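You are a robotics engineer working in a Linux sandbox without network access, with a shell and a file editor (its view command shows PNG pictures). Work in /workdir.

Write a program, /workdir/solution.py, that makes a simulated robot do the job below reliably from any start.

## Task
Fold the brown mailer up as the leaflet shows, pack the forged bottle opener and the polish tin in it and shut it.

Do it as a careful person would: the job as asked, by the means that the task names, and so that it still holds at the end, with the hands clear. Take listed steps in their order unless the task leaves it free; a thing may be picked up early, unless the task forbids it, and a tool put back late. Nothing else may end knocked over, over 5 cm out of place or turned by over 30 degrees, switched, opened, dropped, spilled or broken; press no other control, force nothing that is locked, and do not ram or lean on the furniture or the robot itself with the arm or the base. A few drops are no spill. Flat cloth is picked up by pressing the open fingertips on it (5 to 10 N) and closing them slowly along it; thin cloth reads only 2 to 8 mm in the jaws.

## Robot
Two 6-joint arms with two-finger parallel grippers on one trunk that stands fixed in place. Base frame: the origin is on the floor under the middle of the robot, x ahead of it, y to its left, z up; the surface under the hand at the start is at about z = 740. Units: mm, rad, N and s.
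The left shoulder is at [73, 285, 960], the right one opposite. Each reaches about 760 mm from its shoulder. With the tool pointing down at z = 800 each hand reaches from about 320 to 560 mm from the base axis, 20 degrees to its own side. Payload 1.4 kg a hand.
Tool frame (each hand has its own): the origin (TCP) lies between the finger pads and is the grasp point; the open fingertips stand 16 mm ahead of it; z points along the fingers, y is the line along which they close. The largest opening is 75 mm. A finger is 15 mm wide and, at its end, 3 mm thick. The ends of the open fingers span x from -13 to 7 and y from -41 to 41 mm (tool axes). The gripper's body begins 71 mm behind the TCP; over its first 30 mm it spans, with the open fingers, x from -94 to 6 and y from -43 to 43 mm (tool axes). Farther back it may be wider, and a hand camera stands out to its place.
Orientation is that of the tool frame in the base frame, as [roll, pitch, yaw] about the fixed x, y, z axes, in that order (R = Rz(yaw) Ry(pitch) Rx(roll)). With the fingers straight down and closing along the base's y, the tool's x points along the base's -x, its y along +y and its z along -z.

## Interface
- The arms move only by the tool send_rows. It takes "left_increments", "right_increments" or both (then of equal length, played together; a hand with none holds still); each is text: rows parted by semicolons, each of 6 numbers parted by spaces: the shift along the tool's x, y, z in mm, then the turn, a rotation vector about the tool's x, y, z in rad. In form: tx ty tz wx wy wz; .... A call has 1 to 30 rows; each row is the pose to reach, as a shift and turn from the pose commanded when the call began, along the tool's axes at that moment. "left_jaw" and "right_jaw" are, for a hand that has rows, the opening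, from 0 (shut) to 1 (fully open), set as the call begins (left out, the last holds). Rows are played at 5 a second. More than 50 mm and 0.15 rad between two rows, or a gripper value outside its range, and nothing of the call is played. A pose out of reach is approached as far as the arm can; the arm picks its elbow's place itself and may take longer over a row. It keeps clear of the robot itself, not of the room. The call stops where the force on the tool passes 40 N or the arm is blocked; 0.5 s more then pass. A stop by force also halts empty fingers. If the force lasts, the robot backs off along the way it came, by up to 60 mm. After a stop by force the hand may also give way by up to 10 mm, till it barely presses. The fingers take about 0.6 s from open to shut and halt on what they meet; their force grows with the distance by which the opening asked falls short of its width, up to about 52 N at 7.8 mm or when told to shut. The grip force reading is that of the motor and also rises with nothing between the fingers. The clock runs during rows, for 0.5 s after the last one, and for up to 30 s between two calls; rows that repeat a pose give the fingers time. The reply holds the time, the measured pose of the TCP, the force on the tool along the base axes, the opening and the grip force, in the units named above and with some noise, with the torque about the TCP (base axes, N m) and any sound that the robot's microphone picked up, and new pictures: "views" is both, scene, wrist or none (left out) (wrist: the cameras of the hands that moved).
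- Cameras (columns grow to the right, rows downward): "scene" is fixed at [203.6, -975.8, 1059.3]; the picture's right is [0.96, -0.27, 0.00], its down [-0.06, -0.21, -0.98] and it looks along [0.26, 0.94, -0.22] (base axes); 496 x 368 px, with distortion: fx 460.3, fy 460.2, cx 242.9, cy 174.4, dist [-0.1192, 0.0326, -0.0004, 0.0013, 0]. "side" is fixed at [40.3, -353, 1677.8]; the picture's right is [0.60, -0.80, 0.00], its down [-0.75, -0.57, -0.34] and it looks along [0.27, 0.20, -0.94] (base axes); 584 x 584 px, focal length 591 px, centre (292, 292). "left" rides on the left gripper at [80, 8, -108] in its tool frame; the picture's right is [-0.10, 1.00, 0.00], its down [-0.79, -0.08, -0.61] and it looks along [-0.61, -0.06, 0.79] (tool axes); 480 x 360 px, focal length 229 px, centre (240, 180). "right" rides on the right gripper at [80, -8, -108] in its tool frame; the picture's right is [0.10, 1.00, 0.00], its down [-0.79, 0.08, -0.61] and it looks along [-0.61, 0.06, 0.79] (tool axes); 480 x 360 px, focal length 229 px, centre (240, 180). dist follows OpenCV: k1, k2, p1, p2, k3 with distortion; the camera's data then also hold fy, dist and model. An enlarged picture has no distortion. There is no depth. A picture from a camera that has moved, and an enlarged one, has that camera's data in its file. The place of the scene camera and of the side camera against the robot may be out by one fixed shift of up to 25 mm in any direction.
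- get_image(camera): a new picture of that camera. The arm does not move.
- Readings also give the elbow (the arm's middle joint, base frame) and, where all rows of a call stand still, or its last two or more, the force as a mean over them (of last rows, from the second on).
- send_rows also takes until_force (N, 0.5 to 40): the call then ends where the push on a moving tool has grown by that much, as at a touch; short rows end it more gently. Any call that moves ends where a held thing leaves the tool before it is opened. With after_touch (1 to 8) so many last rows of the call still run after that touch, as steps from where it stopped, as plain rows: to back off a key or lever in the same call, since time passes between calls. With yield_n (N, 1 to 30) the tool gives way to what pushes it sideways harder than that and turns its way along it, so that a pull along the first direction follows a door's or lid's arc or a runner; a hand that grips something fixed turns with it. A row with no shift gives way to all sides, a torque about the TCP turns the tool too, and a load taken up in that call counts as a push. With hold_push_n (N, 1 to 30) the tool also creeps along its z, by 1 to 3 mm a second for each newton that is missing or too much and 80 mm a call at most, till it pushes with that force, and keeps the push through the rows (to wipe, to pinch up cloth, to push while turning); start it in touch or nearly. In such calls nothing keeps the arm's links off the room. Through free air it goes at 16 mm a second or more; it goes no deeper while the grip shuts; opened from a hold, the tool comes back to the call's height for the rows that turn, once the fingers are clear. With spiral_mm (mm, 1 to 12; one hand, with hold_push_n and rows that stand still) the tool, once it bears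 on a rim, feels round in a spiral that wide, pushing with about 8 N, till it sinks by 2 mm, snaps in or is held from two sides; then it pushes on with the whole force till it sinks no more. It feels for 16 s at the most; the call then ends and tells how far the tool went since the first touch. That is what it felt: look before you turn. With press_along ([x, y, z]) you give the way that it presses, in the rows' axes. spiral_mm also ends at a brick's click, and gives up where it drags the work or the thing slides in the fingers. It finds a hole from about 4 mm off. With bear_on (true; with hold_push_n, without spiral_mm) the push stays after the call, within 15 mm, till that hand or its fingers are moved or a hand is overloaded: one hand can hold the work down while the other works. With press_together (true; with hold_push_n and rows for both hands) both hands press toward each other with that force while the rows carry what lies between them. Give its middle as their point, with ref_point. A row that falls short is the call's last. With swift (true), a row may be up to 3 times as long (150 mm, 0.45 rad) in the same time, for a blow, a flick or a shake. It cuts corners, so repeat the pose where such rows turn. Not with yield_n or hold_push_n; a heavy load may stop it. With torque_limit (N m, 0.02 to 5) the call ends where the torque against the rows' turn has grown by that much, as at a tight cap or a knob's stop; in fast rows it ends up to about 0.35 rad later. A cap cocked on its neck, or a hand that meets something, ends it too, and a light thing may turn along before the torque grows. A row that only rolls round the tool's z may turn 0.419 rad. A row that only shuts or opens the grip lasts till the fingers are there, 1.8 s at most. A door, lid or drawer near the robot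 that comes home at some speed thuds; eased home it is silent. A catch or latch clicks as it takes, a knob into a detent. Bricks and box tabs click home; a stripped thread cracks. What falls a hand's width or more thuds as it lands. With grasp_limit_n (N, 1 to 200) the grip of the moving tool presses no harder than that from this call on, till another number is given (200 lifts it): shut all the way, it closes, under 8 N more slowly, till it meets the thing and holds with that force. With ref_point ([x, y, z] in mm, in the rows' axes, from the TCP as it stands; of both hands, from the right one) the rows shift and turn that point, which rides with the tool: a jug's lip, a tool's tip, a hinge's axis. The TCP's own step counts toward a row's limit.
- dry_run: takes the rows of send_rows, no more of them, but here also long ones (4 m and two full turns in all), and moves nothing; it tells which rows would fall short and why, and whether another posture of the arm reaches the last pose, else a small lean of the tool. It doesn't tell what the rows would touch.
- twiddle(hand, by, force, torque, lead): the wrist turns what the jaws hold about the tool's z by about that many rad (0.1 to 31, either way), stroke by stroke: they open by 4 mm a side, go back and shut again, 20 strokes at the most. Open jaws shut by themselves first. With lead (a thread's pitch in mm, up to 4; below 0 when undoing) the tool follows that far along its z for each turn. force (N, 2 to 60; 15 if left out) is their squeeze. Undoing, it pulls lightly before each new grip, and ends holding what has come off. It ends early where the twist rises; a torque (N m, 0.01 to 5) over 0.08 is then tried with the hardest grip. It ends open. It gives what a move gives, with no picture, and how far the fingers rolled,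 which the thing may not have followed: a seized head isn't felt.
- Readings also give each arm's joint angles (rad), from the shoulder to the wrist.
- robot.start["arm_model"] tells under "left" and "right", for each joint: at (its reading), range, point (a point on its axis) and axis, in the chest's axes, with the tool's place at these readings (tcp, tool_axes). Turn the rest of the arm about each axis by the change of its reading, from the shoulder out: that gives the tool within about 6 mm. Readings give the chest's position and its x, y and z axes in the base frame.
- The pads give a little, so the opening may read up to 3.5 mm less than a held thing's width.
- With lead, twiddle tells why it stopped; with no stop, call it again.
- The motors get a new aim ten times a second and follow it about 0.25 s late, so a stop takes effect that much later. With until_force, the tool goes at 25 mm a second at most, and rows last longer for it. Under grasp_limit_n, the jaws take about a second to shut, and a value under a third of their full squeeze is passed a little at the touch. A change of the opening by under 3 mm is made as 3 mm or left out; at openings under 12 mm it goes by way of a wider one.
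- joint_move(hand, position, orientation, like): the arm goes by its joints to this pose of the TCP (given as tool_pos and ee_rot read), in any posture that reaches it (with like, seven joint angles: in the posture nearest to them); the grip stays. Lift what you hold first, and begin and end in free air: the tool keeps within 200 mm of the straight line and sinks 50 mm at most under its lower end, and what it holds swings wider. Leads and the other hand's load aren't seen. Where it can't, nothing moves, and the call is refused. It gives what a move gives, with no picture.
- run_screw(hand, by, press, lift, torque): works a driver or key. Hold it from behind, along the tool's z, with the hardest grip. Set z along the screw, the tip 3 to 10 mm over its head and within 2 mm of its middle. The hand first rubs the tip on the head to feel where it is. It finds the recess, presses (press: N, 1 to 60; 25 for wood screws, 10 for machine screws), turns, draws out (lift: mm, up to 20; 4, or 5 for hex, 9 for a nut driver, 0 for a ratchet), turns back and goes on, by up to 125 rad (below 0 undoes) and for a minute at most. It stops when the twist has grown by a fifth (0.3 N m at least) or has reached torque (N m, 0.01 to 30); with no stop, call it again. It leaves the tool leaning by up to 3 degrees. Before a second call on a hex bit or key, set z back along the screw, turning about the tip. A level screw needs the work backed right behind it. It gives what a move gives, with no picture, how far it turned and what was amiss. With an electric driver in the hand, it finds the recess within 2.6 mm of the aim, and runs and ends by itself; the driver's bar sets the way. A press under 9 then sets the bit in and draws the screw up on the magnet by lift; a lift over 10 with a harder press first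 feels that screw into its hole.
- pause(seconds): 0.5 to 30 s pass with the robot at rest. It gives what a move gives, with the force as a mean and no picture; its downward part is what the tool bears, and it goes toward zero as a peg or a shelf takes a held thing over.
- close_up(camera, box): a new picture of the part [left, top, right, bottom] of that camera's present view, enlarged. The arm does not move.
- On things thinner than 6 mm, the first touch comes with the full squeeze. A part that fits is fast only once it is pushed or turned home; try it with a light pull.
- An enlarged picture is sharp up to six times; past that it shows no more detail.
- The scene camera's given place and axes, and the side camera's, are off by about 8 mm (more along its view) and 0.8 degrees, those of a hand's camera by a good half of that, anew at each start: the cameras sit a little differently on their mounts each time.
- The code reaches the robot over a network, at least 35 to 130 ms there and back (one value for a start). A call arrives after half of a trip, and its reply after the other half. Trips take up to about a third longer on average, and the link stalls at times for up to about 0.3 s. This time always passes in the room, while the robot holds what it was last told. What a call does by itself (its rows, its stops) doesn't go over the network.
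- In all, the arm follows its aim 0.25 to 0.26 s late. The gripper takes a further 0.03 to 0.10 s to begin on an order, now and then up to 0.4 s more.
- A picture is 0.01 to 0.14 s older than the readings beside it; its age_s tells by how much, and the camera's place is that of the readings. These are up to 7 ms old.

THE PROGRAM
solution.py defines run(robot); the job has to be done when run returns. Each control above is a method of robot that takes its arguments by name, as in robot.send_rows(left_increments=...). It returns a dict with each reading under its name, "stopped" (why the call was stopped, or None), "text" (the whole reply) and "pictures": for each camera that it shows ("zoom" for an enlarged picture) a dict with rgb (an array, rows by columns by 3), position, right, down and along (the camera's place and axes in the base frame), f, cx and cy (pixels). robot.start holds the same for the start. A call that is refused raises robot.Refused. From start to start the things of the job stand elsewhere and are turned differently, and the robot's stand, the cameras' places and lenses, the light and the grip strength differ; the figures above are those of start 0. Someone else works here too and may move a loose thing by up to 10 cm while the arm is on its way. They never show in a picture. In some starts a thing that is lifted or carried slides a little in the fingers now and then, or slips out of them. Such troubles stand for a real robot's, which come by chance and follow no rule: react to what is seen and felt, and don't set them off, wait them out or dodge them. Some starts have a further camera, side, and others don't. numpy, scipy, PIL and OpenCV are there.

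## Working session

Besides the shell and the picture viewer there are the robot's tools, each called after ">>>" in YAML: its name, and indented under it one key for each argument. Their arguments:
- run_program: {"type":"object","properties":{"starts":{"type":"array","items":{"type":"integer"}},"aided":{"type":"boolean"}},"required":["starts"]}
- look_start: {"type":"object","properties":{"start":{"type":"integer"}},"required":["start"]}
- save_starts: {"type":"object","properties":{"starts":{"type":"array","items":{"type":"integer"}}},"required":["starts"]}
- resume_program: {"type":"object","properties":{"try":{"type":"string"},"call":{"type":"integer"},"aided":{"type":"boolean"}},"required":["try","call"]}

Start 0 reads:
t: 0.0
left_tool_pos: [273.7, 1.4, 972.6]
left_ee_rot: [-3.14, 0.004, 3.138]
left_contact_force: [0.3, -0.7, 0.6]
left_moment: [-0.01, -0.01, -0.01]
left_width: 75.0
left_finger_force: 0.1
left_joint angles: [0.859, 0.482, 0.0, 1.255, 1.401, 1.571, 0.857]
left_elbow: [152.9, 192.1, 1194.0]
right_tool_pos: [194.8, -521.8, 1005.2]
right_ee_rot: [-3.133, -0.004, 3.14]
right_contact_force: [0.8, -0.1, -0.3]
right_moment: [-0.01, -0.01, -0.05]
right_width: 75.0
right_finger_force: 0.0
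right_joint angles: [-0.888, 0.047, 0.0, 1.679, 1.412, 1.58, -0.885]
right_elbow: [80.0, -325.2, 1224.0]
chest position: [-0.1, 0.1, 959.9]
chest axes: [[1.0, 0.0, 0.0], [0.0, 1.0, 0.0], [0.0, 0.0, 1.0]]
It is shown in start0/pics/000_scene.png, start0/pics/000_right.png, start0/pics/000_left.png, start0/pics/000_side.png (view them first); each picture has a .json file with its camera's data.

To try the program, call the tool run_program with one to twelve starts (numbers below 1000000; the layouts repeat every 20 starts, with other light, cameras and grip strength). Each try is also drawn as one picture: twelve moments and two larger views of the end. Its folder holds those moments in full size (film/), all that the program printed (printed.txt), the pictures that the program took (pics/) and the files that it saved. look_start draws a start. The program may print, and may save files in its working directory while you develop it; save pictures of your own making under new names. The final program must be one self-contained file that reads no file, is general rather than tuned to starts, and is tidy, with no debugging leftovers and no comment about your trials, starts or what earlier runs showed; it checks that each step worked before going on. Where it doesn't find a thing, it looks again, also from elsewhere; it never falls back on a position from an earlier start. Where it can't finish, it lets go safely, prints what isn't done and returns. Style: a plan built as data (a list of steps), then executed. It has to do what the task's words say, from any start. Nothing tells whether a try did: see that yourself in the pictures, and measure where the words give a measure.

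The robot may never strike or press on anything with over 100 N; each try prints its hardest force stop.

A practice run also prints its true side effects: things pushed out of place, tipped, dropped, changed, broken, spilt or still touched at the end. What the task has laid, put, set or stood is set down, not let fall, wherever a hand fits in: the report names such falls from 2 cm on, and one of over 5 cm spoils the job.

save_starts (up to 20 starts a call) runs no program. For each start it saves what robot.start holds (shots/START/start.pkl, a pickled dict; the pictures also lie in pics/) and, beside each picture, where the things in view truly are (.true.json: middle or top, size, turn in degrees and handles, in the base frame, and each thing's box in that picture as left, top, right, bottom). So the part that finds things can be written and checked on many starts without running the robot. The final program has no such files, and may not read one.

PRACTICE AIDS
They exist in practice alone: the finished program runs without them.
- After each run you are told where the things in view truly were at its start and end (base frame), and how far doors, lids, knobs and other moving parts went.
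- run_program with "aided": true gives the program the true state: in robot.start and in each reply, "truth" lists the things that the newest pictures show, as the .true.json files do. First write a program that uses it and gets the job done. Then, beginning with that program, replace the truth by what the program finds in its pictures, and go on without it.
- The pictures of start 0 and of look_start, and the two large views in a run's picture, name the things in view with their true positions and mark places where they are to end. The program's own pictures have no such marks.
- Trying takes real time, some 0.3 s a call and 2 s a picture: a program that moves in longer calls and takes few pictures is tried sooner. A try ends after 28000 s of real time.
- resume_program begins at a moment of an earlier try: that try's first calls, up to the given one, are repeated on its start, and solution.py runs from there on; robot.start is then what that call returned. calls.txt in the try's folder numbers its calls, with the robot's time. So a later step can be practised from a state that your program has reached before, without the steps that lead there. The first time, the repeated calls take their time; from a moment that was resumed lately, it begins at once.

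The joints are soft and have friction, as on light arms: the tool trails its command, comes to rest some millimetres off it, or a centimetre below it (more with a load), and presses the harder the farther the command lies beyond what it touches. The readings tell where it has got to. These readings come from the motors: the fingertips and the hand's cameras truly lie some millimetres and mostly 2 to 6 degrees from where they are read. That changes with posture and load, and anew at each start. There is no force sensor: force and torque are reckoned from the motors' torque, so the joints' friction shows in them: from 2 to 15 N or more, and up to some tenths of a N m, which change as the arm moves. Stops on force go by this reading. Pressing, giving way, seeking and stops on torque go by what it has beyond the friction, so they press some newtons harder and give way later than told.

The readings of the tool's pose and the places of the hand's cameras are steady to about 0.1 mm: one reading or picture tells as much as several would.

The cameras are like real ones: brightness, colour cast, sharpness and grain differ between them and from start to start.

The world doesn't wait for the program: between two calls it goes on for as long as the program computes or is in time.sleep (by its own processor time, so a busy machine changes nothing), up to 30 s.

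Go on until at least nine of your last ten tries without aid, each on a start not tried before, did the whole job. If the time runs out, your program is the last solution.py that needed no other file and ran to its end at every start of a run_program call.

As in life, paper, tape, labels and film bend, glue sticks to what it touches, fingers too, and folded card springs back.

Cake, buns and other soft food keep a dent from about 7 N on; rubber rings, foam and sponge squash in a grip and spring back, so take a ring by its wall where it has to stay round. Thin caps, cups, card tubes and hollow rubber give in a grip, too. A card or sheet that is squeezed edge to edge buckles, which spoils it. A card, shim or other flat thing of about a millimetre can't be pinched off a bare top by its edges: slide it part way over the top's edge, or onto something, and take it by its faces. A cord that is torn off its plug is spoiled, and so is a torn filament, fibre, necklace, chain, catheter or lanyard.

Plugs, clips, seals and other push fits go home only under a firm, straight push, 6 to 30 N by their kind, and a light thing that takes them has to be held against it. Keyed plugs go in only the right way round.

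```bash
cd /workdir; ls -laR . | head -50; cat start0/pics/*.json; nproc; free -g; python3 -V
```

```text
.:
total 16
drwxr-xr-x  4 agent agent 4096 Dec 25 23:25 .
drwxr-xr-x 22 root  root  4096 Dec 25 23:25 ..
drwxr-xr-x  2 agent agent 4096 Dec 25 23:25 pics
drwxr-xr-x  3 agent agent 4096 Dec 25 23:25 start0

./pics:
total 8
drwxr-xr-x 2 agent agent 4096 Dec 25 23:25 .
drwxr-xr-x 4 agent agent 4096 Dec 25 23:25 ..

./start0:
total 12
drwxr-xr-x 3 agent agent 4096 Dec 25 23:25 .
drwxr-xr-x 4 agent agent 4096 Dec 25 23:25 ..
drwxr-xr-x 2 agent agent 4096 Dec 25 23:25 pics

./start0/pics:
total 1188
drwxr-xr-x 2 agent agent   4096 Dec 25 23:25 .
drwxr-xr-x 3 agent agent   4096 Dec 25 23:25 ..
-rw-r--r-- 1 agent agent    196 Jan  1  1970 000_left.json
-rw-r--r-- 1 agent agent 256505 Jan  1  1970 000_left.png
-rw-r--r-- 1 agent agent    197 Jan  1  1970 000_right.json
-rw-r--r-- 1 agent agent 263850 Jan  1  1970 000_right.png
-rw-r--r-- 1 agent agent    275 Jan  1  1970 000_scene.json
-rw-r--r-- 1 agent agent 237635 Jan  1  1970 000_scene.png
-rw-r--r-- 1 agent agent    196 Jan  1  1970 000_side.json
-rw-r--r-- 1 agent agent 424272 Jan  1  1970 000_side.png
{"position": [192.9, 10.4, 1080.1], "right": [0.1013, 0.9948, -0.003], "down": [0.7847, -0.0781, 0.6149], "along": [0.6115, -0.0647, -0.7886], "f": 229.4, "cx": 240.0, "cy": 180.0, "age_s": 0.083}{"position": [115.7, -528.3, 1113.3], "right": [-0.0949, 0.9954, -0.0094], "down": [0.7891, 0.081, 0.6089], "along": [0.6069, 0.0505, -0.7932], "f": 229.4, "cx": 240.0, "cy": 180.0, "age_s": 0.078}{"position": [203.6, -975.8, 1059.3], "right": [0.964, -0.2659, 0.0], "down": [-0.0586, -0.2125, -0.9754], "along": [0.2593, 0.9403, -0.2205], "f": 460.3, "cx": 242.9, "cy": 174.4, "fy": 460.2, "dist": [-0.1192, 0.0326, -0.0004, 0.0013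, 0], "model": "radial", "age_s": 0.086}{"position": [40.3, -353.0, 1677.8], "right": [0.6023, -0.7983, 0.0], "down": [-0.7508, -0.5665, -0.3398], "along": [0.2713, 0.2047, -0.9405], "f": 591.3, "cx": 292.0, "cy": 292.0, "age_s": 0.082}2
               total        used        free      shared  buff/cache   available
Mem:               3           0           3           0           0           3
Swap:              0           0           0
Python 3.13.15
```

View /workdir/start0/pics/000_scene.png

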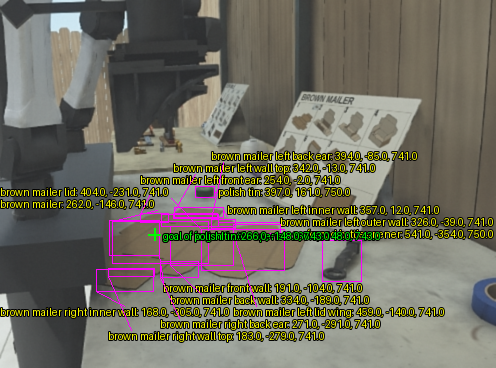

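View /workdir/start0/pics/000_side.png

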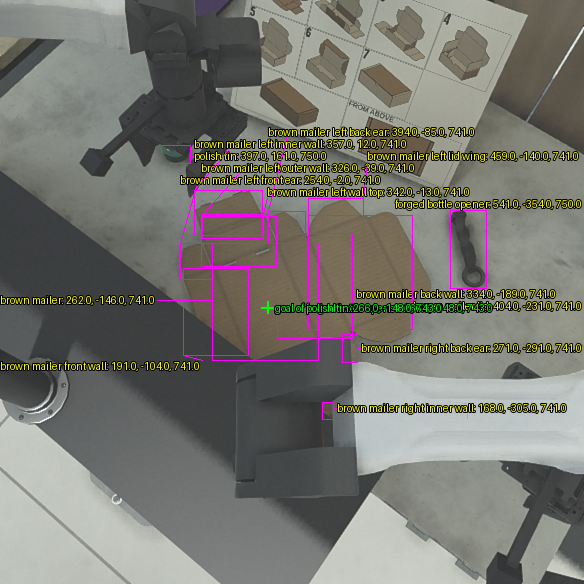

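View /workdir/start0/pics/000_left.png

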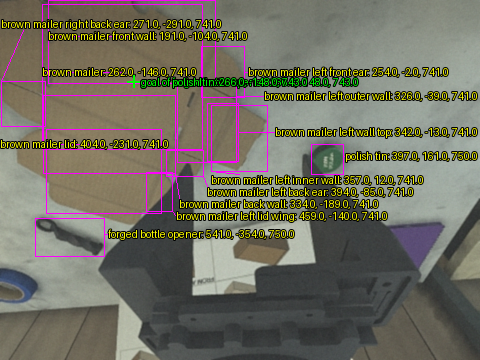

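View /workdir/start0/pics/000_right.png

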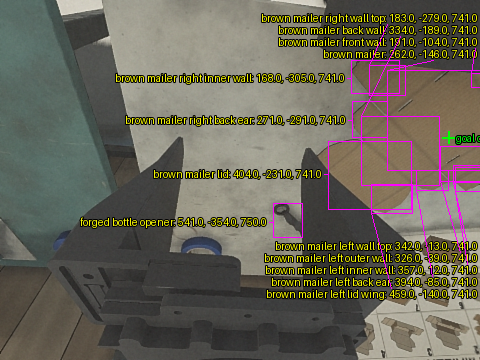

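>>> save_starts:
  starts: [0,1,2,3,4,5,6,7,8,9,10,11,12,13,14,15,16,17,18,19]

```text
shots/0: start.pkl, pics/000_scene.true.json, pics/000_right.true.json, pics/000_left.true.json, pics/000_side.true.json
shots/1: start.pkl, pics/000_scene.true.json, pics/000_right.true.json, pics/000_left.true.json, pics/000_side.true.json
shots/2: start.pkl, pics/000_scene.true.json, pics/000_right.true.json, pics/000_left.true.json, pics/000_side.true.json
shots/3: start.pkl, pics/000_scene.true.json, pics/000_right.true.json, pics/000_left.true.json, pics/000_side.true.json
shots/4: start.pkl, pics/000_scene.true.json, pics/000_right.true.json, pics/000_left.true.json, pics/000_side.true.json
shots/5: start.pkl, pics/000_scene.true.json, pics/000_right.true.json, pics/000_left.true.json, pics/000_side.true.json
shots/6: start.pkl, pics/000_scene.true.json, pics/000_right.true.json, pics/000_left.true.json, pics/000_side.true.json
shots/7: start.pkl, pics/000_scene.true.json, pics/000_right.true.json, pics/000_left.true.json, pics/000_side.true.json
shots/8: start.pkl, pics/000_scene.true.json, pics/000_right.true.json, pics/000_left.true.json, pics/000_side.true.json
shots/9: start.pkl, pics/000_scene.true.json, pics/000_right.true.json, pics/000_left.true.json, pics/000_side.true.json
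shots/10: start.pkl, pics/000_scene.true.json, pics/000_right.true.json, pics/000_left.true.json, pics/000_side.true.json
shots/11: start.pkl, pics/000_scene.true.json, pics/000_right.true.json, pics/000_left.true.json, pics/000_side.true.json
shots/12: start.pkl, pics/000_scene.true.json, pics/000_right.true.json, pics/000_left.true.json, pics/000_side.true.json
shots/13: start.pkl, pics/000_scene.true.json, pics/000_right.true.json, pics/000_left.true.json, pics/000_side.true.json
shots/14: start.pkl, pics/000_scene.true.json, pics/000_right.true.json, pics/000_left.true.json, pics/000_side.true.json
shots/15: start.pkl, pics/000_scene.true.json, pics/000_right.true.json, pics/000_left.true.json, pics/000_side.true.json
shots/16: start.pkl, pics/000_scene.true.json, pics/000_right.true.json, pics/000_left.true.json, pics/000_side.true.json
shots/17: start.pkl, pics/000_scene.true.json, pics/000_right.true.json, pics/000_left.true.json, pics/000_side.true.json
shots/18: start.pkl, pics/000_scene.true.json, pics/000_right.true.json, pics/000_left.true.json, pics/000_side.true.json
shots/19: start.pkl, pics/000_scene.true.json, pics/000_right.true.json, pics/000_left.true.json, pics/000_side.true.json
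```

```bash
cd /workdir; ls -R shots/0 shots/1; cat shots/0/pics/000_side.true.json; echo; python3 -c "
import pickle
s=pickle.load(open('shots/0/start.pkl','rb'))
for k,v in s.items():
    if k=='pictures':
        for c,p in v.items(): print(c,{a:(b if a!='rgb' else b.shape) for a,b in p.items()})
    else: print(k,repr(v))
"; pip list 2>/dev/null
```

```text
shots/0:
pics
start.pkl

shots/0/pics:
000_left.json
000_left.png
000_left.true.json
000_right.json
000_right.png
000_right.true.json
000_scene.json
000_scene.png
000_scene.true.json
000_side.json
000_side.png
000_side.true.json

shots/1:
pics
start.pkl

shots/1/pics:
000_left.json
000_left.png
000_left.true.json
000_right.json
000_right.png
000_right.true.json
000_scene.json
000_scene.png
000_scene.true.json
000_side.json
000_side.png
000_side.true.json
{"time_s": 0.0, "things": [{"name": "brown mailer", "centre": [262.0, -146.0, 741.0], "size": [196.0, 113.0, 3.0], "yaw": -121.0, "tilt": 0, "foot_top_z": [740.0, 743.0], "box": [212, 243, 318, 360]}, {"name": "forged bottle opener", "centre": [541.0, -354.0, 750.0], "size": [133.0, 38.0, 21.0], "yaw": -134.0, "tilt": 0, "foot_top_z": [740.0, 761.0], "box": [450, 210, 486, 288]}, {"name": "brown mailer inside", "top": [266.0, -148.0, 743.0], "size": [152.0, 86.0], "yaw": -121.0}, {"name": "polish tin", "centre": [397.0, 161.0, 750.0], "size": [50.0, 50.0, 20.0], "yaw": -173.0, "tilt": 0, "foot_top_z": [740.0, 760.0], "box": [161, 145, 190, 163]}, {"name": "brown mailer left front ear", "centre": [254.0, -2.0, 741.0], "handles": [[267.0, 13.0, 741.0]], "moves": "turns", "axis": [0.86, -0.51, 0.0], "pivot": [239.0, -22.0, 741.0], "now": -0.0, "shut_open": [90.0, 0.0], "box": [180, 243, 212, 279]}, {"name": "brown mailer left wall top", "centre": [342.0, -13.0, 741.0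], "moves": "turns", "axis": [0.86, -0.51, 0.0], "pivot": [340.0, -16.0, 741.0], "now": 0.0, "shut_open": [90.0, 0.0], "box": [202, 214, 263, 238]}, {"name": "brown mailer left outer wall", "centre": [326.0, -39.0, 741.0], "moves": "turns", "axis": [0.86, -0.51, 0.0], "pivot": [313.0, -62.0, 741.0], "now": -0.0, "shut_open": [90.0, 0.0], "box": [201, 216, 276, 266]}, {"name": "brown mailer left inner wall", "centre": [357.0, 12.0, 741.0], "handles": [[366.0, 27.0, 741.0]], "moves": "turns", "axis": [0.86, -0.51, 0.0], "pivot": [343.0, -11.0, 741.0], "now": 0.0, "shut_open": [90.0, 0.0], "box": [194, 190, 262, 235]}, {"name": "brown mailer front wall", "centre": [191.0, -104.0, 741.0], "moves": "turns", "axis": [0.51, 0.86, 0.0], "pivot": [214.0, -117.0, 741.0], "now": 0.0, "shut_open": [90.0, 0.0], "box": [183, 268, 248, 355]}, {"name": "brown mailer left back ear", "centre": [394.0, -85.0, 741.0], "handles": [[401.0, -66.0, 741.0]], "moves": "turns", "axis": [0.86, -0.51, 0.0], "pivot": [383.0, -108.0, 741.0], "now": 0.0, "shut_open": [90.0, 0.0], "box": [268, 211, 305, 243]}, {"name": "brown mailer back wall", "centre": [334.0, -189.0, 741.0], "moves": "turns", "axis": [-0.51, -0.86, 0.0], "pivot": [311.0, -175.0, 741.0], "now": -0.0, "shut_open": [90.0, 0.0], "box": [277, 233, 352, 338]}, {"name": "brown mailer left lid wing", "centre": [459.0, -140.0, 741.0], "handles": [[478.0, -132.0, 741.0]], "moves": "turns", "axis": [0.86, -0.51, 0.0], "pivot": [447.0, -155.0, 741.0], "now": 0.0, "shut_open": [90.0, 0.0], "box": [308, 198, 363, 237]}, {"name": "brown mailer right inner wall", "centre": [168.0, -305.0, 741.0], "handles": [[159.0, -320.0, 741.0]], "moves": "turns", "axis": [-0.86, 0.51, 0.0], "pivot": [181.0, -282.0, 741.0], "now": 0.0, "shut_open": [90.0, 0.0], "box":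 [322, 402, 333, 419]}, {"name": "brown mailer right back ear", "centre": [271.0, -291.0, 741.0], "handles": [[258.0, -306.0, 741.0]], "moves": "turns", "axis": [-0.86, 0.51, 0.0], "pivot": [286.0, -271.0, 741.0], "now": 0.0, "shut_open": [90.0, 0.0], "box": [342, 334, 357, 362]}, {"name": "brown mailer right wall top", "centre": [183.0, -279.0, 741.0], "moves": "turns", "axis": [-0.86, 0.51, 0.0], "pivot": [185.0, -276.0, 741.0], "now": 0.0, "shut_open": [90.0, 0.0]}, {"name": "brown mailer lid", "centre": [404.0, -231.0, 741.0], "moves": "turns", "axis": [-0.51, -0.86, 0.0], "pivot": [356.0, -202.0, 741.0], "now": -0.0, "shut_open": [90.0, 0.0], "box": [308, 215, 412, 329]}]}
stopped None
text 't: 0.0\nleft_tool_pos: [273.7, 1.4, 972.6]\nleft_ee_rot: [-3.14, 0.004, 3.138]\nleft_contact_force: [0.3, -0.7, 0.6]\nleft_moment: [-0.01, -0.01, -0.01]\nleft_width: 75.0\nleft_finger_force: 0.1\nleft_joint angles: [0.859, 0.482, 0.0, 1.255, 1.401, 1.571, 0.857]\nleft_elbow: [152.9, 192.1, 1194.0]\nright_tool_pos: [194.8, -521.8, 1005.2]\nright_ee_rot: [-3.133, -0.004, 3.14]\nright_contact_force: [0.8, -0.1, -0.3]\nright_moment: [-0.01, -0.01, -0.05]\nright_width: 75.0\nright_finger_force: 0.0\nright_joint angles: [-0.888, 0.047, 0.0, 1.679, 1.412, 1.58, -0.885]\nright_elbow: [80.0, -325.2, 1224.0]\nchest position: [-0.1, 0.1, 959.9]\nchest axes: [[1.0, 0.0, 0.0], [0.0, 1.0, 0.0], [0.0, 0.0, 1.0]]'
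t 0.0
left_tool_pos [273.7, 1.4, 972.6]
left_ee_rot [-3.14, 0.004, 3.138]
left_contact_force [0.3, -0.7, 0.6]
left_moment [-0.01, -0.01, -0.01]
left_width 75.0
left_finger_force 0.1
left_joint angles [0.859, 0.482, 0.0, 1.255, 1.401, 1.571, 0.857]
left_elbow [152.9, 192.1, 1194.0]
right_tool_pos [194.8, -521.8, 1005.2]
right_ee_rot [-3.133, -0.004, 3.14]
right_contact_force [0.8, -0.1, -0.3]
right_moment [-0.01, -0.01, -0.05]
right_width 75.0
right_finger_force 0.0
right_joint angles [-0.888, 0.047, 0.0, 1.679, 1.412, 1.58, -0.885]
right_elbow [80.0, -325.2, 1224.0]
chest position [-0.1, 0.1, 959.9]
chest axes [[1.0, 0.0, 0.0], [0.0, 1.0, 0.0], [0.0, 0.0, 1.0]]
scene {'position': array([ 203.6, -975.8, 1059.3]), 'right': array([ 0.964 , -0.2659,  0.    ]), 'down': array([-0.0586, -0.2125, -0.9754]), 'along': array([ 0.2593,  0.9403, -0.2205]), 'f': 460.3, 'cx': 242.9, 'cy': 174.4, 'fy': 460.2, 'dist': array([-0.1192,  0.0326, -0.0004,  0.0013,  0.    ]), 'model': 'radial', 'age_s': 0.086, 'rgb': (368, 496, 3)}
right {'position': array([ 115.7, -528.3, 1113.3]), 'right': array([-0.0949,  0.9954, -0.0094]), 'down': array([0.7891, 0.081 , 0.6089]), 'along': array([ 0.6069,  0.0505, -0.7932]), 'f': 229.4, 'cx': 240.0, 'cy': 180.0, 'age_s': 0.078, 'rgb': (360, 480, 3)}
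left {'position': array([ 192.9,   10.4, 1080.1]), 'right': array([ 0.1013,  0.9948, -0.003 ]), 'down': array([ 0.7847, -0.0781,  0.6149]), 'along': array([ 0.6115, -0.0647, -0.7886]), 'f': 229.4, 'cx': 240.0, 'cy': 180.0, 'age_s': 0.083, 'rgb': (360, 480, 3)}
side {'position': array([  40.3, -353. , 1677.8]), 'right': array([ 0.6023, -0.7983,  0.    ]), 'down': array([-0.7508, -0.5665, -0.3398]), 'along': array([ 0.2713,  0.2047, -0.9405]), 'f': 591.3, 'cx': 292.0, 'cy': 292.0, 'age_s': 0.082, 'rgb': (584, 584, 3)}
arm_model {'left': {'at': [0.85957, 0.48101, 0.0, 1.25437, 1.4022, 1.57167, 0.85643], 'range': [[-2.58309, 3.01942], [-1.53589, 2.05949], [0.0, 0.0], [0.03491, 3.05433], [-1.53589, 1.53589], [0.03491, 3.10669], [-2.05949, 2.05949]], 'point': [[60.0, 300.0, -40.9], [73.0, 284.8, 0.0], [73.0, 284.8, 0.0], [152.8, 192.3, 234.0], [317.0, 1.8, 253.0], [343.0, -28.4, 179.2], [317.3, 1.5, 143.7]], 'axis': [[0.0, 0.0, -1.0], [0.7575, 0.6528, 0.0], [0.0, 0.0, 0.0], [0.7575, 0.6528, 0.0], [0.7575, 0.6528, 0.0], [0.6528, -0.7575, 0.0039], [-0.0031, 0.0024, 1.0]], 'slides': [False, False, False, False, False, False, False], 'tcp': [273.7, 1.3, 12.6], 'tool_axes': [[-1.0, 0.0031, -0.0031], [0.0031, 1.0, -0.0024], [0.0031, -0.0024, -1.0]]}, 'right': {'at': [-0.88785, 0.04712, 0.0, 1.67831, 1.41145, 1.579, -0.88575], 'range': [[-2.58309, 3.01942], [-1.53589, 2.05949], [0.0, 0.0], [0.03491, 3.05433], [-1.53589, 1.53589], [0.03491, 3.10669], [-2.05949, 2.05949]], 'point': [[60.0, -300.0, -40.9], [72.6, -315.5, 0.0], [72.6, -315.5, 0.0], [80.5, -325.1, 263.7], [239.1, -520.1, 285.3], [264.2, -551.0, 211.5], [239.2, -520.7, 176.0]], 'axis': [[0.0, 0.0, 1.0], [0.7757, 0.6311, 0.0], [0.0, 0.0, 0.0], [0.7757, 0.6311, 0.0], [0.7757, 0.6311, 0.0], [-0.6311, 0.7757, -0.0048], [-0.0033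, -0.0089, -1.0]], 'slides': [False, False, False, False, False, False, False], 'tcp': [194.7, -521.8, 45.1], 'tool_axes': [[-1.0, 0.0022, 0.0033], [0.0021, 1.0, -0.0089], [-0.0033, -0.0089, -1.0]]}}
```

```bash
cd /workdir; mkdir -p w; python3 -c "
import pickle,cv2,numpy as np
s=pickle.load(open('shots/0/start.pkl','rb'))
for c,p in s['pictures'].items():
    cv2.imwrite('w/s0_%s.png'%c,cv2.resize(p['rgb'][:,:,::-1],None,fx=2,fy=2,interpolation=cv2.INTER_CUBIC))
"; python3 -c "
import json,glob
for i in range(20):
    T={}
    for f in glob.glob('/workdir/shots/%d/pics/*.true.json'%i):
        for t in json.load(open(f))['things']: T[t['name']]=t
    import pickle
    s=pickle.load(open('/workdir/shots/%d/start.pkl'%i,'rb'))
    print(i,list(s['pictures']),s['left_tool_pos'],s['right_tool_pos'])
    for n,t in T.items():
        if 'size' in t: print('   ',n,t.get('centre',t.get('top')),t['size'],t['yaw'])
"; which gcc g++; python3 -c "import mujoco"; python3 -c "import torch"; python3 -c "import matplotlib"; python3 -c "import cv2,scipy,numpy;print(cv2.__version__,scipy.__version__,numpy.__version__)"
```

```text
0 ['scene', 'right', 'left', 'side'] [273.7, 1.4, 972.6] [194.8, -521.8, 1005.2]
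    brown mailer [262.0, -146.0, 741.0] [196.0, 113.0, 3.0] -121.0
    forged bottle opener [541.0, -354.0, 750.0] [133.0, 38.0, 21.0] -134.0
    brown mailer inside [266.0, -148.0, 743.0] [152.0, 86.0] -121.0
    polish tin [397.0, 161.0, 750.0] [50.0, 50.0, 20.0] -173.0
1 ['scene', 'right', 'left', 'side'] [262.5, 464.7, 951.1] [261.4, -464.5, 1007.0]
    brown mailer [429.0, 12.0, 741.0] [196.0, 113.0, 3.0] -115.0
    forged bottle opener [604.0, -256.0, 750.0] [133.0, 38.0, 21.0] 82.0
    brown mailer inside [433.0, 11.0, 743.0] [152.0, 86.0] -115.0
    polish tin [615.0, 225.0, 750.0] [50.0, 50.0, 20.0] -121.0
2 ['scene', 'right', 'left', 'side'] [321.4, 535.6, 952.1] [267.0, -456.6, 977.2]
    brown mailer [340.0, 3.0, 741.0] [196.0, 113.0, 3.0] -109.0
    forged bottle opener [543.0, -180.0, 750.0] [133.0, 38.0, 21.0] -156.0
    brown mailer inside [344.0, 2.0, 743.0] [152.0, 86.0] -109.0
    polish tin [529.0, 232.0, 750.0] [50.0, 50.0, 20.0] 66.0
3 ['scene', 'right', 'left', 'side'] [357.8, 478.8, 950.5] [234.6, -496.0, 1018.7]
    brown mailer [386.0, -96.0, 741.0] [196.0, 113.0, 3.0] -91.0
    forged bottle opener [577.0, -291.0, 750.0] [133.0, 38.0, 21.0] 169.0
    brown mailer inside [390.0, -97.0, 743.0] [152.0, 86.0] -91.0
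    polish tin [527.0, 222.0, 750.0] [50.0, 50.0, 20.0] 143.0
4 ['scene', 'right', 'left', 'side'] [282.6, 432.9, 949.7] [236.7, -493.3, 1007.6]
    brown mailer [350.0, -43.0, 741.0] [196.0, 113.0, 3.0] -95.0
    forged bottle opener [582.0, -356.0, 750.0] [133.0, 38.0, 21.0] -98.0
    brown mailer inside [354.0, -43.0, 743.0] [152.0, 86.0] -95.0
    polish tin [524.0, 154.0, 750.0] [50.0, 50.0, 20.0] -44.0
5 ['scene', 'right', 'left', 'side'] [275.3, 578.8, 952.4] [289.7, -416.3, 972.4]
    brown mailer [343.0, 93.0, 741.0] [196.0, 113.0, 3.0] -121.0
    forged bottle opener [511.0, -217.0, 750.0] [133.0, 38.0, 21.0] -103.0
    brown mailer inside [346.0, 91.0, 743.0] [152.0, 86.0] -121.0
    polish tin [476.0, 359.0, 750.0] [50.0, 50.0, 20.0] 33.0
6 ['scene', 'right', 'left', 'side'] [277.3, 578.0, 953.1] [366.1, -464.9, 952.4]
    brown mailer [508.0, 122.0, 741.0] [196.0, 113.0, 3.0] 79.0
    forged bottle opener [523.0, -261.0, 750.0] [133.0, 38.0, 21.0] -133.0
    brown mailer inside [504.0, 123.0, 743.0] [152.0, 86.0] 79.0
    polish tin [617.0, 431.0, 750.0] [50.0, 50.0, 20.0] -136.0
7 ['scene', 'right', 'left', 'side'] [330.9, 525.0, 948.7] [259.4, -464.6, 985.5]
    brown mailer [357.0, -27.0, 741.0] [196.0, 113.0, 3.0] -95.0
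    forged bottle opener [454.0, -224.0, 750.0] [133.0, 38.0, 21.0] -110.0
    brown mailer inside [361.0, -28.0, 743.0] [152.0, 86.0] -95.0
    polish tin [462.0, 273.0, 750.0] [50.0, 50.0, 20.0] 103.0
8 ['scene', 'right', 'left', 'side'] [329.1, 216.8, 993.5] [352.4, -493.3, 950.2]
    brown mailer [374.0, 99.0, 741.0] [196.0, 113.0, 3.0] -58.0
    forged bottle opener [540.0, -219.0, 750.0] [133.0, 38.0, 21.0] 145.0
    brown mailer inside [378.0, 101.0, 743.0] [152.0, 86.0] -58.0
    polish tin [710.0, 210.0, 750.0] [50.0, 50.0, 20.0] 165.0
9 ['scene', 'right', 'left', 'side'] [259.3, 85.0, 1020.6] [291.7, -162.3, 1002.9]
    brown mailer [349.0, 1.0, 741.0] [196.0, 113.0, 3.0] -55.0
    forged bottle opener [564.0, -407.0, 750.0] [133.0, 38.0, 21.0] -67.0
    brown mailer inside [353.0, 3.0, 743.0] [152.0, 86.0] -55.0
    polish tin [275.0, 334.0, 750.0] [50.0, 50.0, 20.0] 74.0
10 ['scene', 'right', 'left', 'side'] [271.9, 29.3, 951.7] [321.3, -228.8, 996.2]
    brown mailer [275.0, -103.0, 741.0] [196.0, 113.0, 3.0] -58.0
    forged bottle opener [425.0, -325.0, 750.0] [133.0, 38.0, 21.0] -113.0
    brown mailer inside [278.0, -101.0, 743.0] [152.0, 86.0] -58.0
    polish tin [292.0, 208.0, 750.0] [50.0, 50.0, 20.0] -74.0
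11 ['scene', 'right', 'left', 'side'] [228.0, 494.5, 1009.3] [271.2, -39.6, 952.9]
    brown mailer [401.0, 85.0, 741.0] [196.0, 113.0, 3.0] 75.0
    forged bottle opener [366.0, -226.0, 750.0] [133.0, 38.0, 21.0] 132.0
    brown mailer inside [397.0, 86.0, 743.0] [152.0, 86.0] 75.0
    polish tin [342.0, 327.0, 750.0] [50.0, 50.0, 20.0] 123.0
12 ['scene', 'right', 'left', 'side'] [269.5, 43.1, 994.8] [327.2, -282.0, 951.6]
    brown mailer [346.0, -82.0, 741.0] [196.0, 113.0, 3.0] -125.0
    forged bottle opener [357.0, -339.0, 750.0] [133.0, 38.0, 21.0] 31.0
    brown mailer inside [349.0, -84.0, 743.0] [152.0, 86.0] -125.0
    polish tin [316.0, 227.0, 750.0] [50.0, 50.0, 20.0] 65.0
13 ['scene', 'right', 'left', 'side'] [305.9, 247.9, 951.9] [267.6, -56.7, 1003.3]
    brown mailer [419.0, 140.0, 741.0] [196.0, 113.0, 3.0] -122.0
    forged bottle opener [497.0, -238.0, 750.0] [133.0, 38.0, 21.0] -73.0
    brown mailer inside [423.0, 138.0, 743.0] [152.0, 86.0] -122.0
    polish tin [622.0, 400.0, 750.0] [50.0, 50.0, 20.0] 5.0
14 ['scene', 'right', 'left', 'side'] [315.8, 108.5, 976.9] [335.2, -209.1, 974.5]
    brown mailer [334.0, -61.0, 741.0] [196.0, 113.0, 3.0] -73.0
    forged bottle opener [376.0, -364.0, 750.0] [133.0, 38.0, 21.0] -136.0
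    brown mailer inside [337.0, -60.0, 743.0] [152.0, 86.0] -73.0
    polish tin [304.0, 308.0, 750.0] [50.0, 50.0, 20.0] 63.0
15 ['scene', 'right', 'left', 'side'] [308.6, 127.1, 951.9] [253.5, -101.1, 1009.9]
    brown mailer [355.0, -3.0, 741.0] [196.0, 113.0, 3.0] -125.0
    forged bottle opener [337.0, -317.0, 750.0] [133.0, 38.0, 21.0] -11.0
    brown mailer inside [358.0, -5.0, 743.0] [152.0, 86.0] -125.0
    polish tin [284.0, 318.0, 750.0] [50.0, 50.0, 20.0] -5.0
16 ['scene', 'right', 'left', 'side'] [262.9, 73.2, 1004.6] [281.4, -179.7, 1000.1]
    brown mailer [290.0, -8.0, 741.0] [196.0, 113.0, 3.0] -96.0
    forged bottle opener [375.0, -376.0, 750.0] [133.0, 38.0, 21.0] -163.0
    brown mailer inside [294.0, -8.0, 743.0] [152.0, 86.0] -96.0
    polish tin [353.0, 273.0, 750.0] [50.0, 50.0, 20.0] -117.0
17 ['scene', 'right', 'left', 'side'] [311.3, 123.8, 952.6] [337.6, -511.3, 953.1]
    brown mailer [316.0, 44.0, 741.0] [196.0, 113.0, 3.0] -97.0
    forged bottle opener [302.0, -338.0, 750.0] [133.0, 38.0, 21.0] 132.0
    brown mailer inside [320.0, 44.0, 743.0] [152.0, 86.0] -97.0
    polish tin [478.0, 300.0, 750.0] [50.0, 50.0, 20.0] -37.0
18 ['scene', 'right', 'left', 'side'] [262.8, 586.9, 953.4] [325.1, -77.0, 952.9]
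    brown mailer [315.0, 104.0, 741.0] [196.0, 113.0, 3.0] -107.0
    forged bottle opener [204.0, -232.0, 750.0] [133.0, 38.0, 21.0] -86.0
    brown mailer inside [319.0, 103.0, 743.0] [152.0, 86.0] -107.0
    polish tin [509.0, 340.0, 750.0] [50.0, 50.0, 20.0] -7.0
19 ['scene', 'right', 'left', 'side'] [361.5, 160.4, 951.6] [360.0, -162.3, 951.8]
    brown mailer [286.0, -60.0, 741.0] [196.0, 113.0, 3.0] -116.0
    forged bottle opener [241.0, -283.0, 750.0] [133.0, 38.0, 21.0] 164.0
    brown mailer inside [289.0, -61.0, 743.0] [152.0, 86.0] -116.0
    polish tin [398.0, 396.0, 750.0] [50.0, 50.0, 20.0] 135.0
4.12.0 1.16.1 2.3.5which: no gcc in (/usr/local/sbin:/usr/local/bin:/usr/sbin:/usr/bin:/sbin:/bin)
which: no g++ in (/usr/local/sbin:/usr/local/bin:/usr/sbin:/usr/bin:/sbin:/bin)
Traceback (most recent call last):
  File "<string>", line 1, in <module>
    import torch
ModuleNotFoundError: No module named 'torch'
Traceback (most recent call last):
  File "<string>", line 1, in <module>
    import matplotlib
ModuleNotFoundError: No module named 'matplotlib'
```

View /workdir/w/s0_side.png

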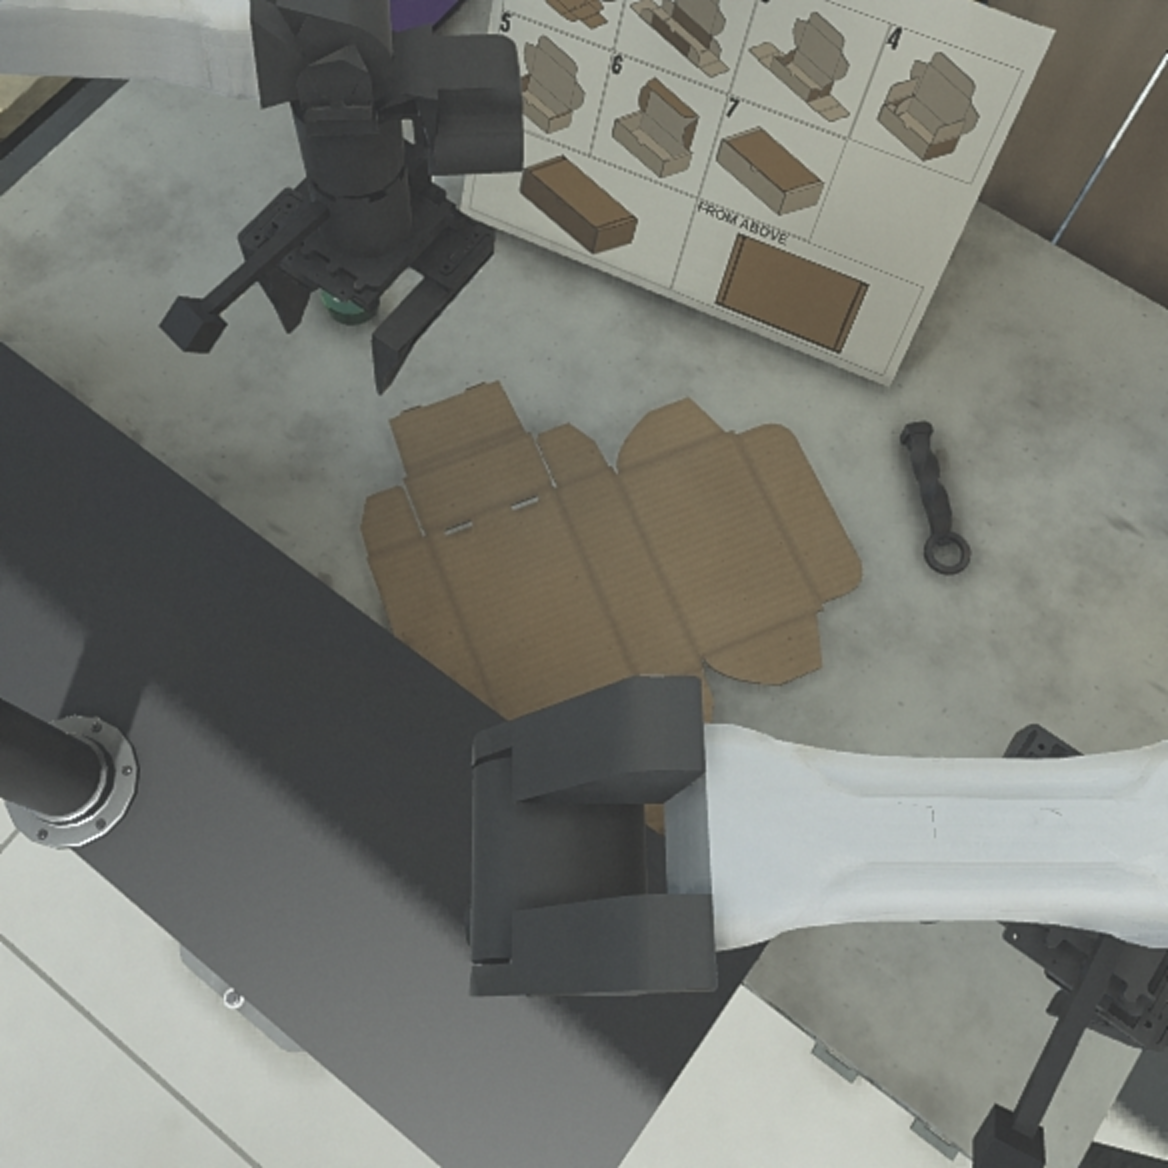

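```bash
cd /workdir; python3 -c "import mujoco; print(mujoco.__version__)"; python3 -c "
import pickle,cv2,numpy as np
for cam in ['side','scene']:
  for g in range(2):
    ims=[]
    for i in range(g*10,g*10+10):
        s=pickle.load(open('shots/%d/start.pkl'%i,'rb'))
        im=s['pictures'][cam]['rgb'][:,:,::-1].copy()
        im=cv2.resize(im,(480,480) if cam=='side' else (496,368),interpolation=cv2.INTER_AREA)
        cv2.putText(im,str(i),(5,25),0,0.9,(0,255,255),2)
        ims.append(im)
    ims+= [ims[0]*0]*2
    cv2.imwrite('w/m_%s%d.png'%(cam,g),np.vstack([np.hstack(ims[r*4:r*4+4]) for r in range(3)]))
for i in range(20):
    s=pickle.load(open('shots/%d/start.pkl'%i,'rb'))
    print(i,[(c,p['position'].round().tolist(),p['rgb'].shape[:2],p['f']) for c,p in s['pictures'].items() if c in('scene','side')],s['chest position'],s['arm_model']['left']['point'][0],s['arm_model']['right']['point'][0])
"
```

```text
3.10.0
0 [('scene', [204.0, -976.0, 1059.0], (368, 496), 460.3), ('side', [40.0, -353.0, 1678.0], (584, 584), 591.3)] [-0.1, 0.1, 959.9] [60.0, 300.0, -40.9] [60.0, -300.0, -40.9]
1 [('scene', [317.0, -879.0, 1214.0], (368, 496), 460.3), ('side', [245.0, 177.0, 1804.0], (584, 584), 697.2)] [-0.1, 0.1, 960.0] [60.0, 300.0, -40.9] [60.0, -300.0, -40.9]
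2 [('scene', [-61.0, 819.0, 1135.0], (368, 496), 460.3), ('side', [59.0, 58.0, 1784.0], (584, 584), 523.3)] [-0.1, -0.1, 960.1] [60.0, 300.0, -40.9] [60.0, -300.0, -40.9]
3 [('scene', [252.0, -887.0, 1206.0], (368, 496), 460.3), ('side', [193.0, -36.0, 1831.0], (584, 584), 427.2)] [-0.0, -0.0, 960.1] [60.0, 300.0, -40.9] [60.0, -300.0, -40.9]
4 [('scene', [184.0, -901.0, 1049.0], (368, 496), 447.5), ('side', [281.0, -232.0, 1795.0], (584, 584), 689.5)] [-0.1, 0.0, 960.0] [60.0, 300.0, -40.9] [60.0, -300.0, -40.9]
5 [('scene', [689.0, 918.0, 1145.0], (368, 496), 460.3), ('side', [192.0, 387.0, 1767.0], (584, 584), 665.8)] [0.1, 0.0, 959.8] [60.0, 300.0, -40.9] [60.0, -300.0, -40.9]
6 [('scene', [-63.0, 787.0, 1257.0], (368, 496), 460.3), ('side', [119.0, 86.0, 1821.0], (584, 584), 460.2)] [-0.1, 0.0, 960.1] [60.0, 300.0, -40.9] [60.0, -300.0, -40.9]
7 [('scene', [0.0, 837.0, 1126.0], (368, 496), 460.3), ('side', [75.0, 224.0, 1767.0], (584, 584), 557.2)] [0.0, 0.1, 959.9] [60.0, 300.0, -40.9] [60.0, -300.0, -40.9]
8 [('scene', [22.0, 1020.0, 1317.0], (368, 496), 460.3), ('side', [230.0, -116.0, 1784.0], (584, 584), 563.0)] [-0.0, -0.2, 959.9] [60.0, 300.0, -40.9] [60.0, -300.0, -40.9]
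9 [('scene', [32.0, 756.0, 1276.0], (368, 496), 395.8), ('side', [165.0, -310.0, 1803.0], (584, 584), 484.5)] [-0.0, -0.1, 960.0] [60.0, 300.0, -40.9] [60.0, -300.0, -40.9]
10 [('scene', [680.0, 606.0, 1207.0], (368, 496), 416.8), ('side', [86.0, 678.0, 1199.0], (584, 584), 536.5)] [0.1, -0.0, 960.0] [60.0, 300.0, -40.9] [60.0, -300.0, -40.9]
11 [('scene', [682.0, -651.0, 1085.0], (368, 496), 428.2), ('side', [188.0, 394.0, 1696.0], (584, 584), 641.8)] [0.1, 0.1, 960.1] [60.0, 300.0, -40.9] [60.0, -300.0, -40.9]
12 [('scene', [-137.0, -1069.0, 1299.0], (368, 496), 460.3), ('side', [422.0, 39.0, 1732.0], (584, 584), 627.7)] [-0.1, 0.1, 960.0] [60.0, 300.0, -40.9] [60.0, -300.0, -40.9]
13 [('scene', [-67.0, 698.0, 1141.0], (368, 496), 460.3), ('side', [451.0, -42.0, 1754.0], (584, 584), 572.3)] [-0.2, -0.0, 959.9] [60.0, 300.0, -40.9] [60.0, -300.0, -40.9]
14 [('scene', [113.0, 750.0, 1245.0], (368, 496), 409.3), ('side', [42.0, -16.0, 1750.0], (584, 584), 559.3)] [-0.1, 0.0, 960.1] [60.0, 300.0, -40.9] [60.0, -300.0, -40.9]
15 [('scene', [160.0, 824.0, 1170.0], (368, 496), 379.0), ('side', [134.0, -92.0, 1770.0], (584, 584), 547.9)] [0.1, -0.0, 959.9] [60.0, 300.0, -40.9] [60.0, -300.0, -40.9]
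16 [('scene', [99.0, 1051.0, 1274.0], (368, 496), 460.3), ('side', [-14.0, -249.0, 2033.0], (584, 584), 802.3)] [0.1, -0.1, 960.1] [60.0, 300.0, -40.9] [60.0, -300.0, -40.9]
17 [('scene', [222.0, 713.0, 1259.0], (368, 496), 407.2), ('side', [81.0, -199.0, 1752.0], (584, 584), 524.5)] [-0.1, -0.1, 959.9] [60.0, 300.0, -40.9] [60.0, -300.0, -40.9]
18 [('scene', [113.0, 1028.0, 1067.0], (368, 496), 460.3), ('side', [58.0, 227.0, 1801.0], (584, 584), 621.8)] [-0.0, -0.0, 960.2] [60.0, 300.0, -40.9] [60.0, -300.0, -40.9]
19 [('scene', [214.0, -828.0, 1122.0], (368, 496), 379.1), ('side', [92.0, 133.0, 1794.0], (584, 584), 461.6)] [-0.1, 0.0, 960.1] [60.0, 300.0, -40.9] [60.0, -300.0, -40.9]
```

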